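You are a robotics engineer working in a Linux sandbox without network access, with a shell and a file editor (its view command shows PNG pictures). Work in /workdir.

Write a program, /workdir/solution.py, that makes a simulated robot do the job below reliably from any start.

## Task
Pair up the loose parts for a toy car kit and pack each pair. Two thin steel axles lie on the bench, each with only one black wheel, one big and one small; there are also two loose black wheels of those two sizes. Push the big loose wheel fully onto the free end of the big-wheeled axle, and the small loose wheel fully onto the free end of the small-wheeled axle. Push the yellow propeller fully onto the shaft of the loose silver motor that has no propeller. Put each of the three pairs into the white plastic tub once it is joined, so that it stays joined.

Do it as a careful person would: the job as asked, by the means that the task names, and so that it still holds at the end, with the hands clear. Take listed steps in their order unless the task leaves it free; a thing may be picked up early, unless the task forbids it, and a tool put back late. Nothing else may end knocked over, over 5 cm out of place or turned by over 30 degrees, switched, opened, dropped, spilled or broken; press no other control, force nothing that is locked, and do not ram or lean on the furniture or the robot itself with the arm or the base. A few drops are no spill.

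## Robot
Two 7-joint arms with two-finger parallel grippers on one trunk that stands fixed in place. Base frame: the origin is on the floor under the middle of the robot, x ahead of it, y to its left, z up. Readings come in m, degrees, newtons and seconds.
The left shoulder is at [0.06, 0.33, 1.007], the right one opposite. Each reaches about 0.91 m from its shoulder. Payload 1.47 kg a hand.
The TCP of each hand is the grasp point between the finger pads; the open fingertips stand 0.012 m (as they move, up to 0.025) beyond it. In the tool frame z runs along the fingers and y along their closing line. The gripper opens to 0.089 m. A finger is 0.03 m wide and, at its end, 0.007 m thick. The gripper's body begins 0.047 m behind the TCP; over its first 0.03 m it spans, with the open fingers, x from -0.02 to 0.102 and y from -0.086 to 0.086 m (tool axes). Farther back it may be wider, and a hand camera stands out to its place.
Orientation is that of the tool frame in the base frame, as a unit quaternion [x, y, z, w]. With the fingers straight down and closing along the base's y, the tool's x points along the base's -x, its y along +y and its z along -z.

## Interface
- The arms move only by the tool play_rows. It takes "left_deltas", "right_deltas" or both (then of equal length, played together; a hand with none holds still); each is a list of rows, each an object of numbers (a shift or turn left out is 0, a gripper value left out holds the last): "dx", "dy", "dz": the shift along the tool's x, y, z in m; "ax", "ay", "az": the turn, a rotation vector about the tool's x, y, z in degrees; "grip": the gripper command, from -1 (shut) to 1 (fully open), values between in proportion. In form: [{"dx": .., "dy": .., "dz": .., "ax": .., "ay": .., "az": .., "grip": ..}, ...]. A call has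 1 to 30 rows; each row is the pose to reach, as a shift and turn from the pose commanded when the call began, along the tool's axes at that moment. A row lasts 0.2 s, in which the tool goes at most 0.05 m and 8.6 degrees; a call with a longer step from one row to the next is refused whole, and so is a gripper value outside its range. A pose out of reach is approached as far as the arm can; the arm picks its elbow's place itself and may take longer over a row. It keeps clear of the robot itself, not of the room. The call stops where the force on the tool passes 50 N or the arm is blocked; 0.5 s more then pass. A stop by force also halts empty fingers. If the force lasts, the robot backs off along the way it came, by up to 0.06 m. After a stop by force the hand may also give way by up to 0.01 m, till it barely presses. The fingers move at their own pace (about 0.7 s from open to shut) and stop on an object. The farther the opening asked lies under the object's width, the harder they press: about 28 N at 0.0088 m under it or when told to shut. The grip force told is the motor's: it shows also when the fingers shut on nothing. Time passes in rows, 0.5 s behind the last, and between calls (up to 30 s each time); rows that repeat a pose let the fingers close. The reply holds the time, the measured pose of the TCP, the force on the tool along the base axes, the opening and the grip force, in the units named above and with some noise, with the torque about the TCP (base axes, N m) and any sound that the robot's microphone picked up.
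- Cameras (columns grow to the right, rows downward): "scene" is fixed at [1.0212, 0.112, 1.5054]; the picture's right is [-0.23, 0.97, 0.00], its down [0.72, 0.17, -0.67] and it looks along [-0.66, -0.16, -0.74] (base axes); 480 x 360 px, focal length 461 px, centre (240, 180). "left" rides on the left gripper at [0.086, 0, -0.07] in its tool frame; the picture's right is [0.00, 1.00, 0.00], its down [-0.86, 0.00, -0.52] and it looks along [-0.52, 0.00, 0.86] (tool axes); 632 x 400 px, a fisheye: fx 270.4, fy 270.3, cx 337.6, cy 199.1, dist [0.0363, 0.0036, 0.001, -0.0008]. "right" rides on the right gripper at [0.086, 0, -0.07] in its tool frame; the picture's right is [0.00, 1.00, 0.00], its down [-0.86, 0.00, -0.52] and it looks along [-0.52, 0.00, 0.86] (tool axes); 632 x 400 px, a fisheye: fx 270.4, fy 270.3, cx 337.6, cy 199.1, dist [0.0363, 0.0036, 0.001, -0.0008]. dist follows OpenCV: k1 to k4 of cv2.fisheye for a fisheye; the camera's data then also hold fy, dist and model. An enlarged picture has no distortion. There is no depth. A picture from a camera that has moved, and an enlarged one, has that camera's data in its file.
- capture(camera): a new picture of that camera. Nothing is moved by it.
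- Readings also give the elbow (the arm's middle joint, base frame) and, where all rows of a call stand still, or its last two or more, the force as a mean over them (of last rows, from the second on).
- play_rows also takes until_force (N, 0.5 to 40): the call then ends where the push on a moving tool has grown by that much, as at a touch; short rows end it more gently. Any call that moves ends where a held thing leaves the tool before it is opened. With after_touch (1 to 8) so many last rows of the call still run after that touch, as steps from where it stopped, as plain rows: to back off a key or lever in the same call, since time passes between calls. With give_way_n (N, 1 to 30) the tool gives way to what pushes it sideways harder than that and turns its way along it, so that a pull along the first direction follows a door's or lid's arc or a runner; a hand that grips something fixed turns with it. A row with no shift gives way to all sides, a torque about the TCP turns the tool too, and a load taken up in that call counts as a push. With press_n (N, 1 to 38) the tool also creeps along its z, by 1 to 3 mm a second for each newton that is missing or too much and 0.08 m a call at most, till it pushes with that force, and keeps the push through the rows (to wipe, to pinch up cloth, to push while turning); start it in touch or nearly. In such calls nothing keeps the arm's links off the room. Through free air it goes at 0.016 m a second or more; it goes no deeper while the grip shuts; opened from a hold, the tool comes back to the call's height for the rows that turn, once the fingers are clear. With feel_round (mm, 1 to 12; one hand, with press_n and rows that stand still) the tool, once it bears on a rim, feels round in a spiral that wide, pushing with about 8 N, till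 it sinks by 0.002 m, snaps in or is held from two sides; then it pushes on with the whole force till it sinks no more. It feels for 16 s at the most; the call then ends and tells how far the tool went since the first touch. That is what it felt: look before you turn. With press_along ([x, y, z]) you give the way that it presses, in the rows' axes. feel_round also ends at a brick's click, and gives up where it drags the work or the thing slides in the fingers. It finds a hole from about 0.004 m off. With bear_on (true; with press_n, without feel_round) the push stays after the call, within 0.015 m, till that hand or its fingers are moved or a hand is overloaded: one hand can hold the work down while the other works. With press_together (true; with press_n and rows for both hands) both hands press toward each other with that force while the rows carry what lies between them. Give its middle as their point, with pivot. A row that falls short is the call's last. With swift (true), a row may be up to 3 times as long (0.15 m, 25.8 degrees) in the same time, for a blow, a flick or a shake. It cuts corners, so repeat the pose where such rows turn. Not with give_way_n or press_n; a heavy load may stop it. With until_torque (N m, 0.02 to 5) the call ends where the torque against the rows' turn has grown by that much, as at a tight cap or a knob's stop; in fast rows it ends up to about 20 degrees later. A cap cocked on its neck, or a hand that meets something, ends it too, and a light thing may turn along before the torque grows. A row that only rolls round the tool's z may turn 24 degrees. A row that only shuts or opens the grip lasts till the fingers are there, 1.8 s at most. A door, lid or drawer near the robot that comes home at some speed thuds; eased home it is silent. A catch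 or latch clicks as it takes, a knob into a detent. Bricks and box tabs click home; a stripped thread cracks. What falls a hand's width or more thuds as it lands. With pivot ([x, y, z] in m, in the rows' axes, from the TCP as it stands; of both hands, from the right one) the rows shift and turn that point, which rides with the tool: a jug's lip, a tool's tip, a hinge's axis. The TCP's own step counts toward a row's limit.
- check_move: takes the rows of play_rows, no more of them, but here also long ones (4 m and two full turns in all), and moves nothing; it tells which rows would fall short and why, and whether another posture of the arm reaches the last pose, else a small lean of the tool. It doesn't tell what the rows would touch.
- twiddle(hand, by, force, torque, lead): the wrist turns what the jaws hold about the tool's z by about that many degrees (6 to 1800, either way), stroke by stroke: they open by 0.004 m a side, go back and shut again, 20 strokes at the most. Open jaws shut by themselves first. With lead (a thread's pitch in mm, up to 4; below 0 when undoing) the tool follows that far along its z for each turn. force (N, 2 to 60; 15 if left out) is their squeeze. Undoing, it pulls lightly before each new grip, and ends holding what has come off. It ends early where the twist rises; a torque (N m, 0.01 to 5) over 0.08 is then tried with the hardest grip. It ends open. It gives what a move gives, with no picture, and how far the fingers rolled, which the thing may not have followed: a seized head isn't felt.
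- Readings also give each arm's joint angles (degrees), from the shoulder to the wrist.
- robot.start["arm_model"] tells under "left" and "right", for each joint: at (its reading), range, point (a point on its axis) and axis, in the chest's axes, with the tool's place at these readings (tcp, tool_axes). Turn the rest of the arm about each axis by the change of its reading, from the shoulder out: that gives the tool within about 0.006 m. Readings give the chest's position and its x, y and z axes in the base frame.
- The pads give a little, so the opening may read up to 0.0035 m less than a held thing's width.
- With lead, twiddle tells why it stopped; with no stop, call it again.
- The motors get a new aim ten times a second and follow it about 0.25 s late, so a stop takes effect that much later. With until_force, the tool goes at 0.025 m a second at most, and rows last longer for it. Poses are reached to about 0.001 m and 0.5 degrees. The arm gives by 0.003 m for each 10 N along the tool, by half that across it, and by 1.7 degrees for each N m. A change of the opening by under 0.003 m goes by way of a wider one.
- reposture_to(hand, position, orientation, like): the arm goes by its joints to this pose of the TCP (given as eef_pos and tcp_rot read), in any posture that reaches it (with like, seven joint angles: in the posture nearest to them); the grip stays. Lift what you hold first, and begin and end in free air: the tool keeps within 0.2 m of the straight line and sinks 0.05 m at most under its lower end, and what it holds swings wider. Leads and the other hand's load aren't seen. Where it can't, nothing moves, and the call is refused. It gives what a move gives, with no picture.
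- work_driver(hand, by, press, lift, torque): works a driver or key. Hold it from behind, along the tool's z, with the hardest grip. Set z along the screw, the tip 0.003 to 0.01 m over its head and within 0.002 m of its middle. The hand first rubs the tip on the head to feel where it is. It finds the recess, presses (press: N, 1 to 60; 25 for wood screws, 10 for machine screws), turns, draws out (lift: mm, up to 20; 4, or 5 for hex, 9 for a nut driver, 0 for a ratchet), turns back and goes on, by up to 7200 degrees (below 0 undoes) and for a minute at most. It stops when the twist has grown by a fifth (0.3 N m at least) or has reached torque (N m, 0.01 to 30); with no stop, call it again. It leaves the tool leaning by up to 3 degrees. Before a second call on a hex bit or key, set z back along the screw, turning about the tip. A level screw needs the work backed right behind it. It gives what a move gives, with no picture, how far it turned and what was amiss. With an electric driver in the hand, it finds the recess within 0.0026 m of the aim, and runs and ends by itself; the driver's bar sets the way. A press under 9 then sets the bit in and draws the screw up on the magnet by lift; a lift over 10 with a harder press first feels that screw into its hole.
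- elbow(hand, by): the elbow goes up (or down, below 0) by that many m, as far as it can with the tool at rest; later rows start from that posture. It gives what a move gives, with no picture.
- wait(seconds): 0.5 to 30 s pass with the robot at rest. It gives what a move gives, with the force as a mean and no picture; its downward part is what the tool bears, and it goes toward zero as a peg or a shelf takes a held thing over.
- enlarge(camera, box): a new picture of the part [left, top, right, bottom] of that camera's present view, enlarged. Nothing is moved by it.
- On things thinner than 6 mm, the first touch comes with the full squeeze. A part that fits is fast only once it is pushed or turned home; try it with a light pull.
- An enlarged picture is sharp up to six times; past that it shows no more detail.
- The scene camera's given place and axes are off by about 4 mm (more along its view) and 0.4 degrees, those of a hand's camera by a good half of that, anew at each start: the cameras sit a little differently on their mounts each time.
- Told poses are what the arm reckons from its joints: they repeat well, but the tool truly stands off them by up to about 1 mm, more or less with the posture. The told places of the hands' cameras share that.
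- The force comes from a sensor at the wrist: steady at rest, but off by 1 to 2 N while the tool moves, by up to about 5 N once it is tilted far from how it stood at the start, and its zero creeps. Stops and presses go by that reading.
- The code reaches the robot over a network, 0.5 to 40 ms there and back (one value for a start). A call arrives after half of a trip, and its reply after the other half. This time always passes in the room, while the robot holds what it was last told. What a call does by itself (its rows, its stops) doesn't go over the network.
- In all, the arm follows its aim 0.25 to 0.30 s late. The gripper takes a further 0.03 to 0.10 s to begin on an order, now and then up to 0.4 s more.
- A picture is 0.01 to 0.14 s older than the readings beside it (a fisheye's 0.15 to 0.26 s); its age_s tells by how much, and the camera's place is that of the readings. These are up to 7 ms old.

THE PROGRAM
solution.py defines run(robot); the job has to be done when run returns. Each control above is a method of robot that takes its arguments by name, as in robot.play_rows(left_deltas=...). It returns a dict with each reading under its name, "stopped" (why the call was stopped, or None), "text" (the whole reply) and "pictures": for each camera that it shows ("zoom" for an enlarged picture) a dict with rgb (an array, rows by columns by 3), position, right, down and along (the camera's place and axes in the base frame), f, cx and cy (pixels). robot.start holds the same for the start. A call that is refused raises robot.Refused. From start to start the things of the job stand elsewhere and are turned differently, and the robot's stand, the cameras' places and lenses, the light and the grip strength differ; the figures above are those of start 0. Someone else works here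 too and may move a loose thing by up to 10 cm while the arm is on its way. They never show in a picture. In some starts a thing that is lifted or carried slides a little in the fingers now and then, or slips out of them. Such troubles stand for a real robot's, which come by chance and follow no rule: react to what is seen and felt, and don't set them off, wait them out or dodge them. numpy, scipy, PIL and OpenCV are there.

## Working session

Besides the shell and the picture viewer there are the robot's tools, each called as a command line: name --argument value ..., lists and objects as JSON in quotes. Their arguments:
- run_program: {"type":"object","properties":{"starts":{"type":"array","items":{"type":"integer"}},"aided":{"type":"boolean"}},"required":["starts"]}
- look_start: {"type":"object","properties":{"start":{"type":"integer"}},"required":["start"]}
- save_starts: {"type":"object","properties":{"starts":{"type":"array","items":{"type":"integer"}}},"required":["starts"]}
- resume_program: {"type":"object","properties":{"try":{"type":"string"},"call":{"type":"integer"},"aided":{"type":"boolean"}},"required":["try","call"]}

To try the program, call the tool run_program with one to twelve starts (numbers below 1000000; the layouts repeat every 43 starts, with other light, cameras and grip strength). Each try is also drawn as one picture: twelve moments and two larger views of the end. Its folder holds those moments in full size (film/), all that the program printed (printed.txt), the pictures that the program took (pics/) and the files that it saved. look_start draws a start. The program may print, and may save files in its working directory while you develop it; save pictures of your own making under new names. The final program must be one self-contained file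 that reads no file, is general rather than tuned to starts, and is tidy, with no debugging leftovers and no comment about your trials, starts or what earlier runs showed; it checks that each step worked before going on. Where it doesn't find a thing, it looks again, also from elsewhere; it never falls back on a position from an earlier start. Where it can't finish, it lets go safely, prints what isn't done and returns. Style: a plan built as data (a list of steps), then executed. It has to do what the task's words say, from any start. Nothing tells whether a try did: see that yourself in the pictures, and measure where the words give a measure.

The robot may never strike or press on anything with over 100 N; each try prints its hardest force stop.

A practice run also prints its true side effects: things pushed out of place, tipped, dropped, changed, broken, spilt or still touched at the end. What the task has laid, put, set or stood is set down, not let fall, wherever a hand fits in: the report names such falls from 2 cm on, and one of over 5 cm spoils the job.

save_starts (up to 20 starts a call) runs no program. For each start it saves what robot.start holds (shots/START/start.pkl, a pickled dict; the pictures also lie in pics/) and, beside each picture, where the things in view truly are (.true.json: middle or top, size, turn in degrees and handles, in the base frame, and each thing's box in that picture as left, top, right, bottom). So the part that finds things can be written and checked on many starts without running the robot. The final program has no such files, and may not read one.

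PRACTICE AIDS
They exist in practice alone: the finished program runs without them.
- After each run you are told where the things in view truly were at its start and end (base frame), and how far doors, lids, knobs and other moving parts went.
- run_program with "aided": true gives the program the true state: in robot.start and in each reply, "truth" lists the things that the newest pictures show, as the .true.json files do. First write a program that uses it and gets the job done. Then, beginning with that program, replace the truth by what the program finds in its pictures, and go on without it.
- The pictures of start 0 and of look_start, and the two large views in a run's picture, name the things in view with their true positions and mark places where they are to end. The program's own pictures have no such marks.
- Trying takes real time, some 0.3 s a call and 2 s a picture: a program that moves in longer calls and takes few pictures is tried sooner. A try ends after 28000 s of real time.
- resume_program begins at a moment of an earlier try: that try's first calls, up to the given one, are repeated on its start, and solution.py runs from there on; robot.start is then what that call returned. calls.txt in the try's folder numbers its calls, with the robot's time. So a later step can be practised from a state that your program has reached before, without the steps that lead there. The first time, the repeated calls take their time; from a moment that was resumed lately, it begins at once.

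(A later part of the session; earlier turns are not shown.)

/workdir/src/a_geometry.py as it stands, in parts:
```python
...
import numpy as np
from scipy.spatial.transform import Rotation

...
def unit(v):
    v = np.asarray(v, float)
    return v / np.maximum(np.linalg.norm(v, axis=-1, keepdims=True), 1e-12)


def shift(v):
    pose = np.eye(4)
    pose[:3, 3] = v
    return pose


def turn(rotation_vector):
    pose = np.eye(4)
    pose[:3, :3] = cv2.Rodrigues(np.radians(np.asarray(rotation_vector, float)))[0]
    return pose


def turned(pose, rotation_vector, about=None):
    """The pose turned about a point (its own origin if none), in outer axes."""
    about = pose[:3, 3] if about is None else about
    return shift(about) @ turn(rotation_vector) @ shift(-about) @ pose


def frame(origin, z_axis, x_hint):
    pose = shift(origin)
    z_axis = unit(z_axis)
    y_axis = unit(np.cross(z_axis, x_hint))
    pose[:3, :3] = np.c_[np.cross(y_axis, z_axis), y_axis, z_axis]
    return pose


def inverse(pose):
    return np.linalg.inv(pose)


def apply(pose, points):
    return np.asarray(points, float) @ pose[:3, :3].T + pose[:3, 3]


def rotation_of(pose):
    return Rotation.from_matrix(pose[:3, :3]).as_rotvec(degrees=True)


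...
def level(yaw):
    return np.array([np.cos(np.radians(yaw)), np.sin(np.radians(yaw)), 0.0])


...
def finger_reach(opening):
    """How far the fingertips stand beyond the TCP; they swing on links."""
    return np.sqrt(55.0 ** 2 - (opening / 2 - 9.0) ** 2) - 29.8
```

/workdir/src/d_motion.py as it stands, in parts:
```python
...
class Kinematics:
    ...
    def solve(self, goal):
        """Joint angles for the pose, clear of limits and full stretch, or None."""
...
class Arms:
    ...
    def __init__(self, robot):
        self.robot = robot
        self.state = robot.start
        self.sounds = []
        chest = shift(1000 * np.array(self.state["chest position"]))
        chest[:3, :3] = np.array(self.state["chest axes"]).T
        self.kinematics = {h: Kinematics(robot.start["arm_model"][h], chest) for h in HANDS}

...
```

View /workdir/tmp/m.png

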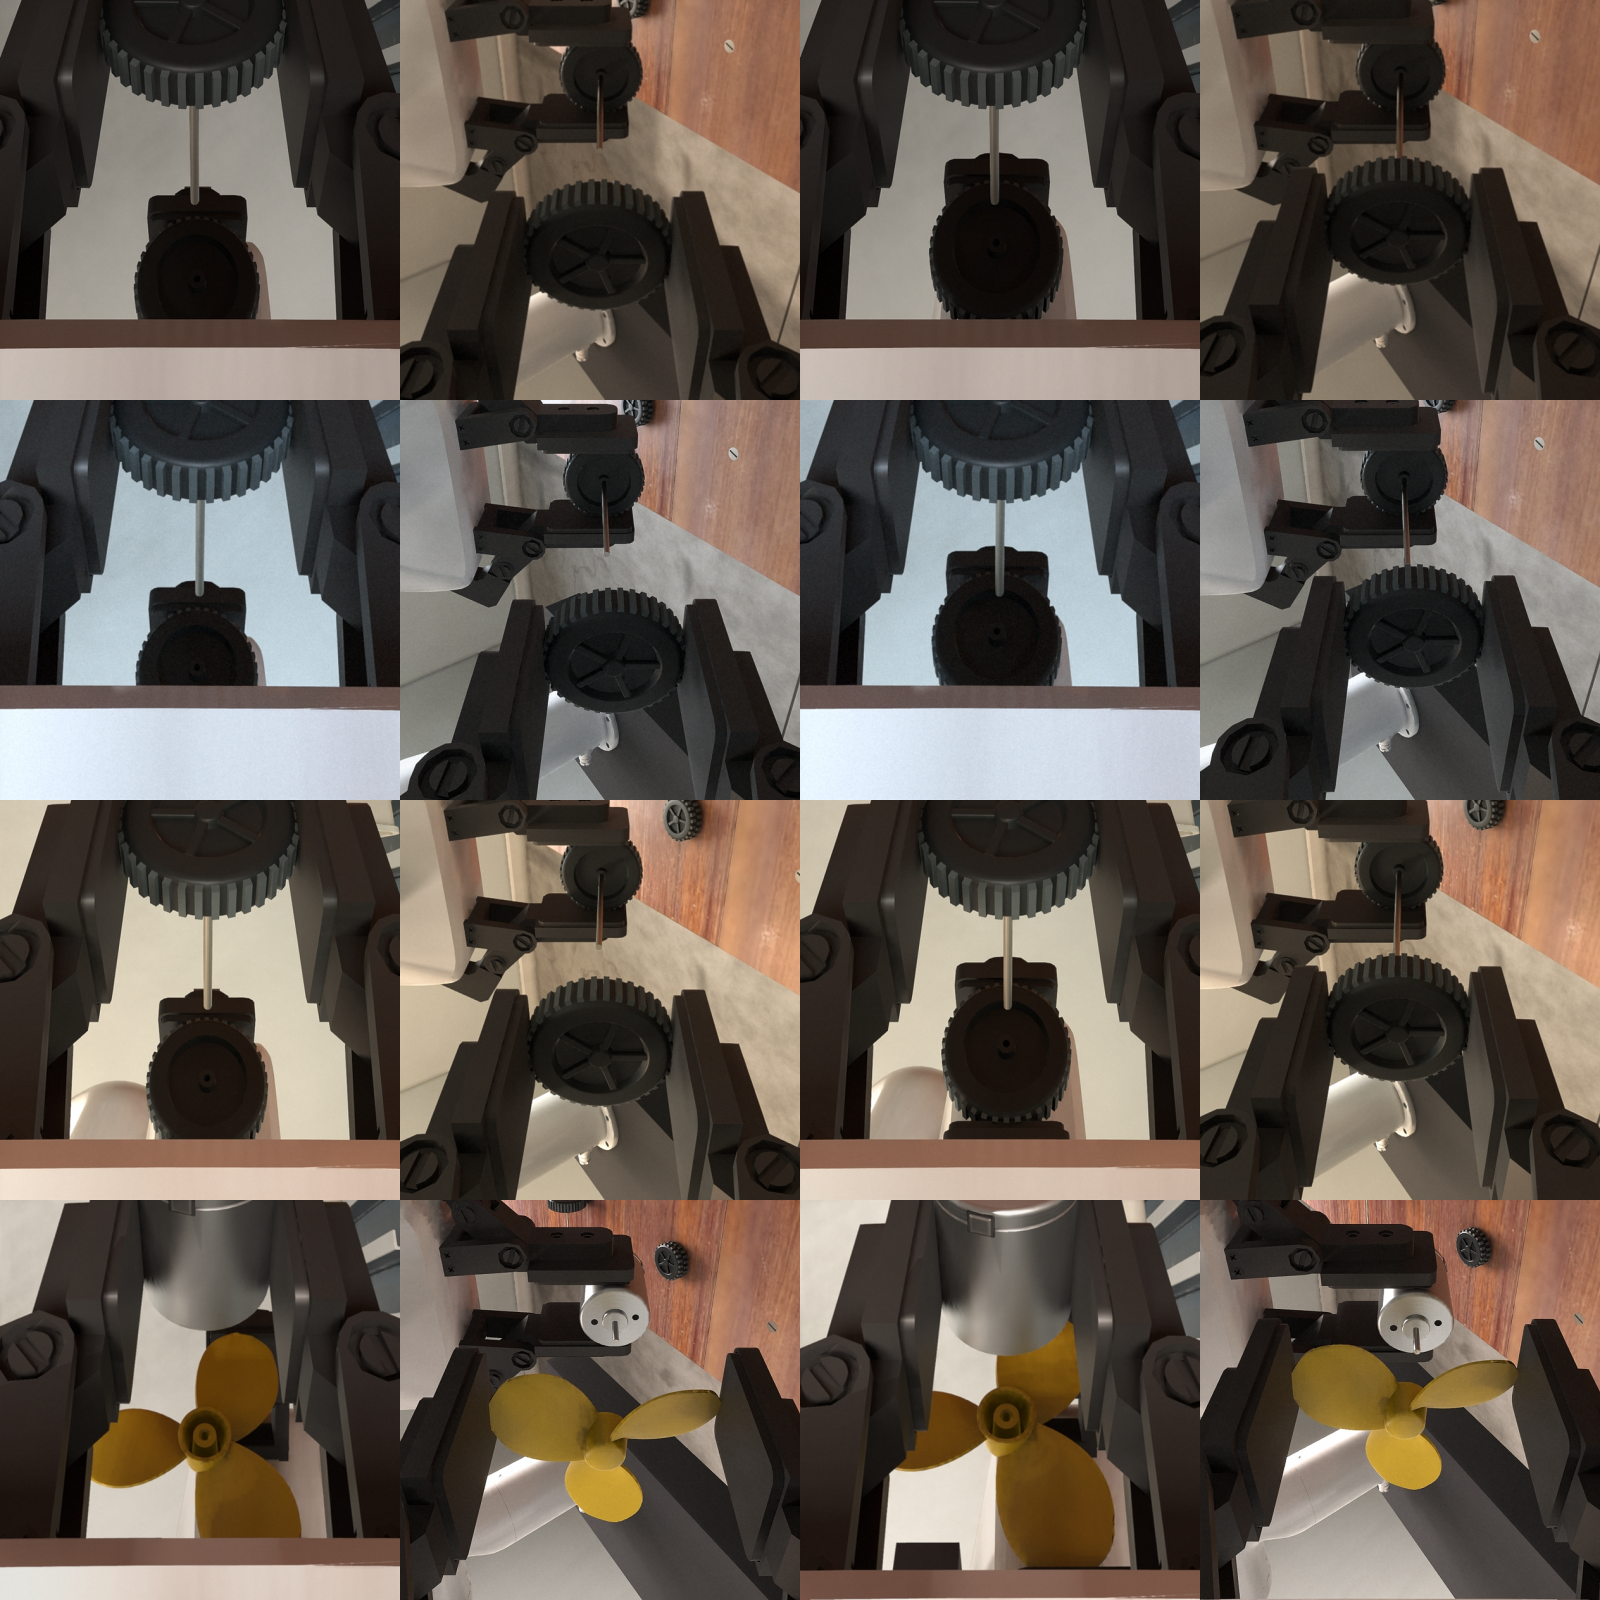

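```bash
cd /workdir; sed -i 's/^from scipy.spatial.transform import Rotation/from scipy.spatial import ConvexHull\nfrom scipy.spatial.transform import Rotation/; s/\*\* 2) - 29.8/** 2) - 29.5/' src/a_geometry.py
cat > src/b_models.py <<'E'
# -------------------------------------------------------------------- shapes
# A part's z runs along its axis, toward the end that mates.


class Solid:
    """A convex body; `weight` is how much its outline counts in a fit."""

    def __init__(self, points, weight=1.0):
        hull = ConvexHull(points)
        self.points = np.asarray(points, float)[hull.vertices]
        self.planes = np.unique(hull.equations.round(4), axis=0)
        self.weight = weight

    def placed(self, pose):
        return Solid(apply(pose, self.points), self.weight)

    def hides(self, eye, points, margin):
        """Which of the points lie behind or within this body, seen from the eye."""
        at_eye = self.planes[:, :3] @ eye + self.planes[:, 3] - margin
        rate = (points - eye) @ self.planes[:, :3].T + 1e-9
        crossing = -at_eye / rate
        enter = np.where(rate < 0, crossing, 0).max(axis=1)
        leave = np.where(rate > 0, crossing, 1).min(axis=1)
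        return enter < np.minimum(leave, 1)


def circle(radius, z, count=40):
    a = np.linspace(0, 2 * np.pi, count, endpoint=False)
    return np.c_[radius * np.cos(a), radius * np.sin(a), np.full(count, float(z))]


def lathe(*profile, weight=1.0):
    return Solid(np.vstack([circle(radius, z) for radius, z in profile]), weight)


def rounded_rectangle(half_x, half_y, radius, z):
    points = apply(turn(4.5 * Z), circle(radius, z))
    return points + np.sign(points) * [half_x - radius, half_y - radius, 0]


@dataclass(frozen=True, eq=False)
class Shape:
    name: str
    kind: str
    colour: str
    solids: tuple
    creases: tuple = ()   # closed edges that show besides the outline
    radius: float = 0.0   # of the round body
    mouth: float = 0.0    # z of the shaft's tip or of the hole's entrance

    @property
    def points(self):
        return np.vstack([solid.points for solid in self.solids])


HOLE_DEPTH = 5.5
AXLE_TIP = 64.0


def tyre(radius):
    side = ((radius - 3, 5.0), (radius - 1.2, 4.5), (radius - 0.3, 3.6))
    return lathe(*side, *((r, -z) for r, z in side))


def wheel(size, radius):
    return Shape(f"{size} loose wheel", "wheel", "black", (tyre(radius),), (), radius, 5.0)


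def axle(size, radius):
    rod = lathe((1, 5), (1, AXLE_TIP), weight=2.0)
    return Shape(f"{size}-wheeled axle", "axle", "black", (tyre(radius), rod), (), radius, AXLE_TIP)


def motor():
    can = lathe((12.9, -19), (13.7, -18.2), (13.7, 18.2), (12.9, 19))
    bearings = lathe((4.8, -21.5), (4.8, 21.5))
    rod = lathe((1, 21.5), (1, 33.5), weight=3.0)
    creases = (circle(13.4, 18.9), circle(13.4, -18.9))
    return Shape("motor", "motor", "silver", (can, bearings, rod), creases, 13.7, 33.5)


def propeller():
    radius, half_width, rise = np.array([
        (4.5, 5.2, 3.7), (7, 7.1, 3.7), (10, 8.9, 3.7), (13, 10.3, 3.8), (16, 11.2, 3.8),
        (19, 11.7, 3.7), (22, 11.6, 3.6), (25, 11.0, 3.3), (28, 9.7, 2.8), (30, 8.4, 2.4),
        (32, 6.6, 1.8), (33.8, 4.2, 1.1), (34.2, 0, 0)]).T
    blade = Solid(np.vstack([np.c_[radius, side * half_width, side * rise + face]
                             for side in (1, -1) for face in (-0.4, 0.2)]))
    hub = lathe((5.3, 5), (4.9, -1.5), (4, -3.6), (2, -4.8), weight=0.5)
    blades = [blade.placed(turn(120 * k * Z)) for k in range(3)]
    return Shape("propeller", "propeller", "yellow", (*blades, hub), (), 34.2, 5.0)


def seat_of(shaft, hub):
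    """Pose of the pushed-on part in the shaft part's frame."""
    return shift((shaft.mouth + hub.mouth - HOLE_DEPTH) * Z) @ turn(180 * X)


def fingers(opening):
    """The two fingers in the tool's frame."""
    tip = finger_reach(opening)
    solids = []
    for side in (1, -1):
        for inner, outer, half_width, start, end in ((0, 2.5, 14.2, 1, 38), (2.5, 7, 15, 0, 40),
                                                     (7, 12, 8, 8, 40)):
            face = rounded_rectangle(half_width, (end - start) / 2, 4, 0)
            z = face[:, 1] + tip - (start + end) / 2
            solids.append(Solid(np.vstack([
                np.c_[face[:, 0], np.full(len(z), side * (opening / 2 + y)), z] for y in (inner, outer)])))
    return Shape("fingers", "fingers", "black", tuple(solids))


TUB_HEIGHT = 70.0
TUB = Shape("tub", "tub", "white",
            (Solid(np.vstack([rounded_rectangle(60, 45, 14, TUB_HEIGHT), rounded_rectangle(52, 37, 12, 0)]), 0.0),),
            (rounded_rectangle(60, 45, 14, TUB_HEIGHT), rounded_rectangle(55, 40, 9, TUB_HEIGHT)))
BIG_WHEEL, BIG_AXLE = wheel("big", 18.0), axle("big", 18.0)
SMALL_WHEEL, SMALL_AXLE = wheel("small", 14.4), axle("small", 14.4)
MOTOR, PROPELLER = motor(), propeller()


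E
cat > src/c1_fit.py <<'E'
# ------------------------------------------------- fitting shapes to pictures


def blur(image, sigma):
    return cv2.GaussianBlur(image, (0, 0), sigma)


def sample(image, pixels):
    return cv2.remap(image, (pixels - 0.5).astype(np.float32), None, cv2.INTER_LINEAR,
                     borderMode=cv2.BORDER_REPLICATE)


class View:
    """A picture with its camera."""

    def __init__(self, rgb, pose, focal, centre, fisheye=None):
        self.rgb, self.pose, self.fisheye = rgb, pose, fisheye
        self.focal, self.centre = np.array(focal, float), np.array(centre, float)
        self.size = np.array(rgb.shape[1::-1])
        self.eye = pose[:3, 3]
        self.tones = blur(np.log(rgb.astype(np.float32) + 20), 0.9)

    @classmethod
    def of(cls, picture, correction):
        pose = frame(1000 * np.array(picture["position"]), picture["along"], picture["right"])
        return cls(picture["rgb"], pose @ correction, (picture["f"], picture.get("fy", picture["f"])),
                   (picture["cx"], picture["cy"]),
                   picture["dist"] if picture.get("model") == "fisheye" else None)

    def project(self, points):
        p = (np.asarray(points, float) - self.eye) @ self.pose[:3, :3]
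        if self.fisheye is None:
            return self.centre + self.focal * p[..., :2] / np.maximum(p[..., 2:], 1)
        angle = np.arctan2(np.linalg.norm(p[..., :2], axis=-1), p[..., 2])
        bent = angle * np.polyval([*self.fisheye[::-1], 1], angle ** 2)
        return self.centre + self.focal * unit(p[..., :2]) * bent[..., None]

    def scale(self, point):
        """Pixels to the millimetre at that place."""
        return self.focal[0] / np.linalg.norm(point - self.eye)


def outline(shape, pose, view, blockers=()):
    """Points on the shape's visible edges, with their normals in the picture and weights."""
    loops = [(crease, 1.0) for crease in shape.creases]
    for solid in shape.solids:
        if solid.weight:
            pixels = view.project(apply(pose, solid.points)).astype(np.float32)
            loops.append((solid.points[cv2.convexHull(pixels, returnPoints=False).ravel()], solid.weight))
    rows = []
    for loop, weight in loops:
        loop = np.vstack([loop, loop[:1]])
        sides = np.diff(view.project(apply(pose, loop)), axis=0)
        run = np.r_[0, np.cumsum(np.linalg.norm(sides, axis=1))]
        at = np.arange(0.5, run[-1], max(4.0, run[-1] / 400))
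        along = unit(sides)[np.searchsorted(run, at) - 1]
        points = np.stack([np.interp(at, run, column) for column in loop.T], axis=1)
        rows.append(np.c_[points, along[:, 1], -along[:, 0], np.full(len(at), weight)])
    rows = np.vstack(rows)
    points = apply(pose, rows[:, :3])
    pixels = view.project(points)
    seen = ((pixels > 4) & (pixels < view.size - 4)).all(axis=1)
    for body, place, margin in [(shape, pose, -0.15), *((b, p, 1.0) for b, p in blockers)]:
        eye, local = apply(inverse(place), view.eye), apply(inverse(place), points)
        for solid in body.solids:
            seen[seen] = ~solid.hides(eye, local[seen], margin)
    return points[seen], rows[seen, 3:5], rows[seen, 5]


def edge_strength(shape, view, pixels, normals, reach):
    """How edge-like the picture is, 0 to 1, at each pixel step along each normal."""
    steps = np.arange(-reach - 1, reach + 2)[None, :, None]
    tangents = normals[:, None, ::-1] * [1, -1]
    tones = np.mean([sample(view.tones, pixels[:, None] + steps * normals[:, None] + aside * tangents)
                     for aside in (-3, -1, 1, 3)], axis=0)
    change = tones[:, 2:] - tones[:, :-2]
    if shape.colour == "yellow":
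        contrast = np.maximum(change[..., 2] - change[..., 1], 0)
    else:
        grey = change.mean(axis=2)
        contrast = np.hypot(grey, 2 * (change[..., 0] - grey))
    return contrast / (contrast + 0.1)


def nearest_edges(strength, reach):
    """For each profile: the offset of the best edge near its middle, and its strength."""
    steps = np.arange(-reach + 1, reach)
    before, here, after = strength[:, :-2], strength[:, 1:-1], strength[:, 2:]
    peaks = np.where((here >= before) & (here > after), here, 0)
    best = np.arange(len(here)), np.argmax(peaks * np.exp(-(steps / reach) ** 2), axis=1)
    between = (after - before)[best] / np.maximum(2 * (2 * here - before - after)[best], 1e-6)
    return steps[best[1]] + np.clip(between, -0.5, 0.5), peaks[best]


def best_shift(shape, pose, view, span, blockers=()):
    """The shift across the view, of up to `span`, that lays the outline on most edges."""
    points, normals, weights = outline(shape, pose, view, blockers)
    if len(points) < 10:
        return np.zeros(3)
    scale = view.scale(pose[:3, 3])
    reach = int(span * scale) + 1
    strength = edge_strength(shape, view, view.project(points), normals, reach) ** 2
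    strength = cv2.dilate(strength, np.ones((1, 3)))
    grid = np.array([g for g in itertools.product(np.arange(-reach, reach + 1, 1.5), repeat=2)
                     if np.hypot(*g) <= reach])
    columns = np.rint(grid @ normals.T).astype(int) + reach
    score = strength[np.arange(len(points)), columns] @ weights
    return view.pose[:3, :2] @ grid[np.argmax(score)] / scale


def fit(shape, pose, views, expected, axes, spread, blockers=(), slack=None, starts=None,
        reaches=(2.5, 2.5, 1.6, 1.2, 0.8, 0.6, 0.6)):
    """Refine a pose on the pictures' edges; returns it and, per view, how well it lies on them.

    `spread` tells how far the pose may stray from `expected`, along and about `axes`.
    `slack` gives each view a 3 x 3 matrix: the ways in which its camera may be misplaced.
    """
    count = len(views)
    slack = slack or [0.3 * np.eye(3)] * count
    offsets = np.zeros((count, 3)) if starts is None else np.array(starts, float)
    stiffness = np.kron(np.eye(2), axes[:3, :3].T) / np.array(spread, float)[:, None]
    support = np.zeros(count)
    for reach_mm in reaches:
        origin = pose[:3, 3]
        prior = np.zeros((6 + 3 * count,) * 2)
        prior[:6, :6] = stiffness
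        rows, misses, trust = [np.zeros((0, len(prior)))], [[]], [[]]
        for k, view in enumerate(views):
            own = slice(6 + 3 * k, 9 + 3 * k)
            prior[own, own] = np.linalg.inv(slack[k])
            moved = shift(offsets[k])
            points, normals, weights = outline(shape, moved @ pose, view, blockers)
            support[k] = 0
            if len(points) < 10:
                continue
            pixels, scale = view.project(points), view.scale(origin)
            reach = max(3, int(reach_mm * scale + 1))
            miss, strength = nearest_edges(edge_strength(shape, view, pixels, normals, reach), reach)
            slope = np.stack([((view.project(points + 0.01 * e) - pixels) * normals).sum(axis=1)
                              for e in (X, Y, Z)], axis=1) / (0.01 * scale)
            row = np.zeros((len(points), len(prior)))
            row[:, :3] = row[:, own] = slope
            row[:, 3:6] = np.radians(np.cross(points - offsets[k] - origin, slope))
            clear = np.clip((strength - 0.2) / 0.3, 0, 1)
            rows.append(row)
            misses.append(miss / scale)
            trust.append(weights * clear)
            support[k] = np.average(clear * np.exp(-(miss / max(2.0, 0.6 * scale)) ** 2), weights=weights)
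        rows, misses, trust = np.vstack(rows), np.concatenate(misses), np.concatenate(trust)
        strayed = np.r_[origin - expected[:3, 3], rotation_of(pose @ inverse(expected)), offsets.ravel()]
        step = np.zeros(len(prior))
        for tolerance in reach_mm * np.array([1.0, 0.5, 0.3, 0.3]):
            weighted = rows.T * (10 * trust / (1 + ((misses - rows @ step) / tolerance) ** 2))
            step = np.linalg.solve(weighted @ rows + prior.T @ prior, weighted @ misses - prior.T @ prior @ strayed)
        pose = shift(step[:3]) @ turned(pose, step[3:6])
        offsets += step[6:].reshape(-1, 3)
    return pose, support


E
cat > dev.py <<'E'
import glob,pickle,time,sys
for f in sorted(glob.glob('/workdir/src/[a-y]*.py')): exec(compile(open(f).read(),f,'exec'))
np.set_printoptions(precision=2,suppress=True,linewidth=170)
def draw(view,items,blockers=(),crop=None,size=None,gamma=0.7):
    im=((view.rgb[...,::-1]/255.)**gamma*255).astype('u1').copy(); allp=[]
    for shape,pose in items:
        allp.append(view.project(outline(shape,pose,view,blockers)[0]))
    p=np.vstack(allp+[np.zeros((0,2))])
    if crop and len(p):
        c=(p.min(0)+p.max(0))/2; h=(p.max(0)-p.min(0)).max()/2*crop; lo=c-h; s=size/(2*h)
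    else: lo=np.zeros(2); s=(size or im.shape[1])/im.shape[1]
    size=size or im.shape[1]
    im=cv2.warpAffine(im,np.array([[s,0,(.5-lo[0])*s-.5],[0,s,(.5-lo[1])*s-.5]]),(size,size),flags=cv2.INTER_CUBIC)
    for q in p: cv2.circle(im,tuple((((q-lo)*s-.5)*16).astype(int).tolist()),8,(0,255,0),-1,cv2.LINE_AA,4)
    return im
def sheet(ims,cols,name='tmp/m.png'):
    ims=list(ims)+[ims[0]*0]*(-len(ims)%cols)
    cv2.imwrite(name,np.vstack([np.hstack(ims[i:i+cols]) for i in range(0,len(ims),cols)]))
def toolpose(r,h):
    p=shift(1000*np.array(r[h+'_eef_pos'])); p[:3,:3]=Rotation.from_quat(r[h+'_tcp_rot']).as_matrix(); return p
E
cat > t1.py <<'E'
from dev import *
D=pickle.load(open('runs/011_start6/data.pkl','rb')); BA=pickle.load(open('tmp/ba6.pkl','rb'))
def V(d): x=BA[d['hand']]; return View.of(d['zoom'],shift(x[:3])@turn(x[3:6]))
ims=[]
for tag,sh,pose,show in[('motor',MOTOR,frame([592,220,794],-X,Z),[0,1]),('sw',SMALL_WHEEL,frame([490,200,785],-Z,X),[0]),('bw',BIG_WHEEL,frame([490,-20,785],-Z,X),[]),('bs',BIG_AXLE,frame([518.5,100,798],X,Z),[1]),('ss',SMALL_AXLE,frame([568,-100,794.4],X,Z),[1]),('prop',PROPELLER,frame([630,0,785],-Z,level(100)),[6]),('tub',TUB,frame([605,-296,780],Z,level(111)),[0])]:
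    vs=[V(d) for d in D if d['tag']==tag]; t=time.time()
    p,s=fit(sh,pose,vs,pose,np.eye(4),[3,3,3,3,3,3]); print(tag,p[:3,3],rotation_of(p@inverse(pose)),s,time.time()-t)
    for k in show:
        q,_=fit(sh,p,[vs[k]],p,np.eye(4),[.3,.3,.1,.1,.1,.1],slack=[np.eye(3)*.01]); ims.append(draw(vs[k],[(sh,q)],crop=1.12,size=480))
d=[d for d in D if d['tag']=='fingers'][2]; v=V(d); sh=fingers(d['read']['left_width']*1000); pose=toolpose(d['read'],'left')
ims.append(draw(v,[(sh,pose)],crop=1.1,size=480,gamma=.45))
sheet(ims,4)
E
python3 t1.py
```

```text
motor [591.29 220.38 794.77] [ 2.06 -0.28 -0.16] [0.84 0.84 0.89 0.85] 0.07895088195800781
sw [490.21 200.11 785.08] [ 3.72 -1.92  0.29] [0.93 0.8  0.86] 0.026638031005859375
bw [490.86 -21.18 784.6 ] [-0.84 -0.22 -0.39] [0.85 0.86 0.86] 0.02487778663635254
bs [518.26  99.91 799.19] [-1.21  0.19  0.16] [0.9  0.88 0.97 0.95] 0.0526885986328125
ss [ 568.9  -100.97  795.25] [-0.02  0.58  0.04] [0.85 0.95 0.6  0.51] 0.03455042839050293
prop [630.34  -0.75 785.16] [ 0.1   0.36 -1.61] [0.81 0.79 0.75 0.8  0.79 0.8  0.81 0.8  0.78] 0.1262655258178711
tub [ 603.81 -296.23  782.46] [-0.61  0.16  0.07] [0.6  0.49 0.53 0.5 ] 0.045540571212768555
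```

View /workdir/tmp/m.png

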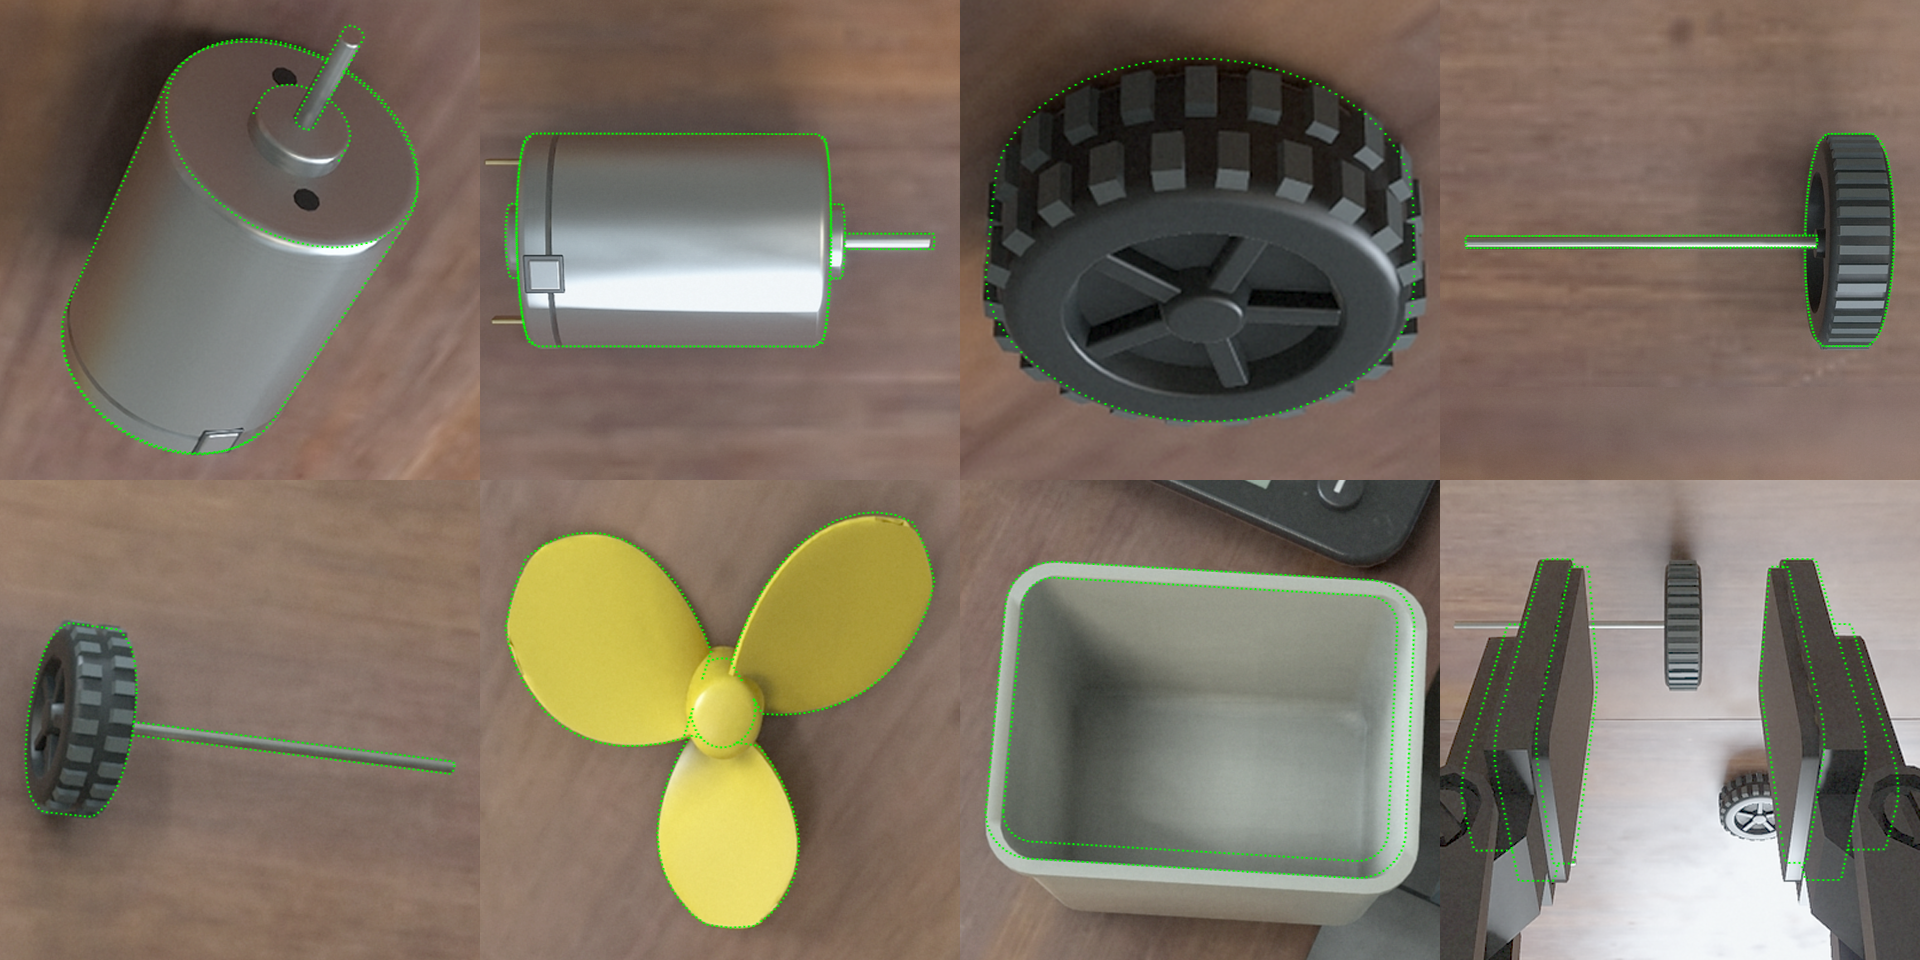

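```bash
cd /workdir; cat > t2.py <<'E'
from dev import *
from scipy.optimize import minimize
D=pickle.load(open('runs/011_start6/data.pkl','rb')); BA=pickle.load(open('tmp/ba6.pkl','rb'))
def V(d): x=BA[d['hand']]; return View.of(d['zoom'],shift(x[:3])@turn(x[3:6]))
def score(sh,pose,v,bl=()):
    p,n,w=outline(sh,pose,v,bl); s=edge_strength(sh,v,v.project(p),n,0); return np.average(s[:,0],weights=w)
def coord(f,x,steps):
    x=np.array(x,float); b=f(x)
    for st in steps:
        for i in range(len(x)):
            for sg in(1,-1):
                while True:
                    y=x.copy(); y[i]+=sg*st; s=f(y)
                    if s>b: x,b=y,s
                    else: break
    return x,b
ims=[]
vs=[V(d) for d in D if d['tag']=='tub']; pose=frame([605,-296.5,780],Z,level(111))
def tub(x): return Shape('t','tub','white',(),(rounded_rectangle(x[0],x[1],x[2],69.5),rounded_rectangle(x[0]-x[3],x[1]-x[3],x[2]-x[3],70)))
def f(x):
    sh=tub(x); p,_=fit(sh,pose,vs,pose,np.eye(4),[1,1,.01,.01,.01,1],reaches=(1.5,1)); return np.mean([score(sh,p,v) for v in vs])
x,b=coord(f,[62.5,47.5,15,4.5],[1,.5,.25]); print('tub',x,b)
sh=tub(x); sh=Shape('t','tub','white',(),sh.creases+(rounded_rectangle(53,38,10,2),))
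ims+=[draw(vs[k],[(sh,pose)],crop=1.1,size=480,gamma=1) for k in(0,1)]
F=[d for d in D if d['tag']=='fingers'][1:4]
def fing(opening,x):
    tip=finger_reach(opening); solids=[]
    for side in(1,-1):
        for inner,outer,hw,start,end,w in((x[0],2.5,x[1],x[2],42,1),(2.5,x[3],x[4],x[5],42,1),(7,x[6],x[7],x[8],42,1),(0,25,15,37,60,0)):
            face=rounded_rectangle(hw,(end-start)/2,4,0); z=face[:,1]+tip-(start+end)/2
            solids.append(Solid(np.vstack([np.c_[face[:,0],np.full(len(z),side*(opening/2+y)),z] for y in(inner,outer)]),w))
    return Shape('f','f','black',tuple(solids))
FV=[(V(d),d['read']['left_width']*1000,toolpose(d['read'],'left')) for d in F]
def f(x):
    o=[]
    for v,w,p in FV:
        o.append(score(fing(w,x),p@shift([0,x[9],0]),v))
    return np.mean(o)
x,b=coord(f,[0,14.2,1,7,15,0,12,8,10.5,0],[.4,.2,.1]); print('fing',x,b)
for v,w,p in FV:
    q,s=fit(fing(w,x),p,[v],p,p,[3,3,3,.3,.3,.3],slack=[np.eye(3)*.001]); print(w,(inverse(p)@q)[:3,3],rotation_of(inverse(p)@q),s)
ims.append(draw(FV[0][0],[(fing(FV[0][1],x),FV[0][2])],crop=1.1,size=480,gamma=.45))
for tag,pose,R in(('sw',frame([490,200,785],-Z,X),14.4),('bw',frame([490,-20,785],-Z,X),18)):
    vs=[V(d) for d in D if d['tag']==tag]
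    def wh(x):
        side=((x[0],5),(x[1],x[2]),(x[3],x[4]))
        return Shape('w','wheel','black',(lathe(*side,*((r,-z) for r,z in side)),),(circle(x[5],-4.9),))
    def f(x):
        sh=wh(x); return np.mean([score(sh,fit(sh,pose,[v],pose,np.eye(4),[2,2,.1,.1,.1,.1],slack=[np.eye(3)*.001],reaches=(2,1.2,.8,.6))[0],v) for v in vs])
    x,b=coord(f,[R-3,R-1.4,4.5,R-.4,3.6,R*.62],[.3,.15]); print(tag,x,b)
    if tag=='sw': sh=wh(x); ims.append(draw(vs[2],[(sh,fit(sh,pose,vs[2:],pose,np.eye(4),[2,2,.1,.1,.1,.1])[0])],crop=1.1,size=480))
sheet(ims,4)
E
python3 t2.py
```

```text
tub [63.25 48.25 16.25  5.  ] 0.5222912581228139
fing [ 0.  14.5  2.1  7.4 14.7 -0.4 11.5  7.6 10.5 -0.5] 0.5899288225702334
60.1 [ 0.13 -0.45 -0.27] [-0.06 -0.1   0.03] [0.82]
30.099999999999998 [-0.43 -0.56  0.46] [-0.04  0.04  0.02] [0.74]
9.9 [-1.07 -0.46  1.39] [0.11 0.01 0.13] [0.73]
sw [11.4  13.75  4.5  14.    3.3   8.93] 0.5317878022912254
bw [15.   16.9   4.5  18.05  3.45 11.61] 0.6129909411400091
```

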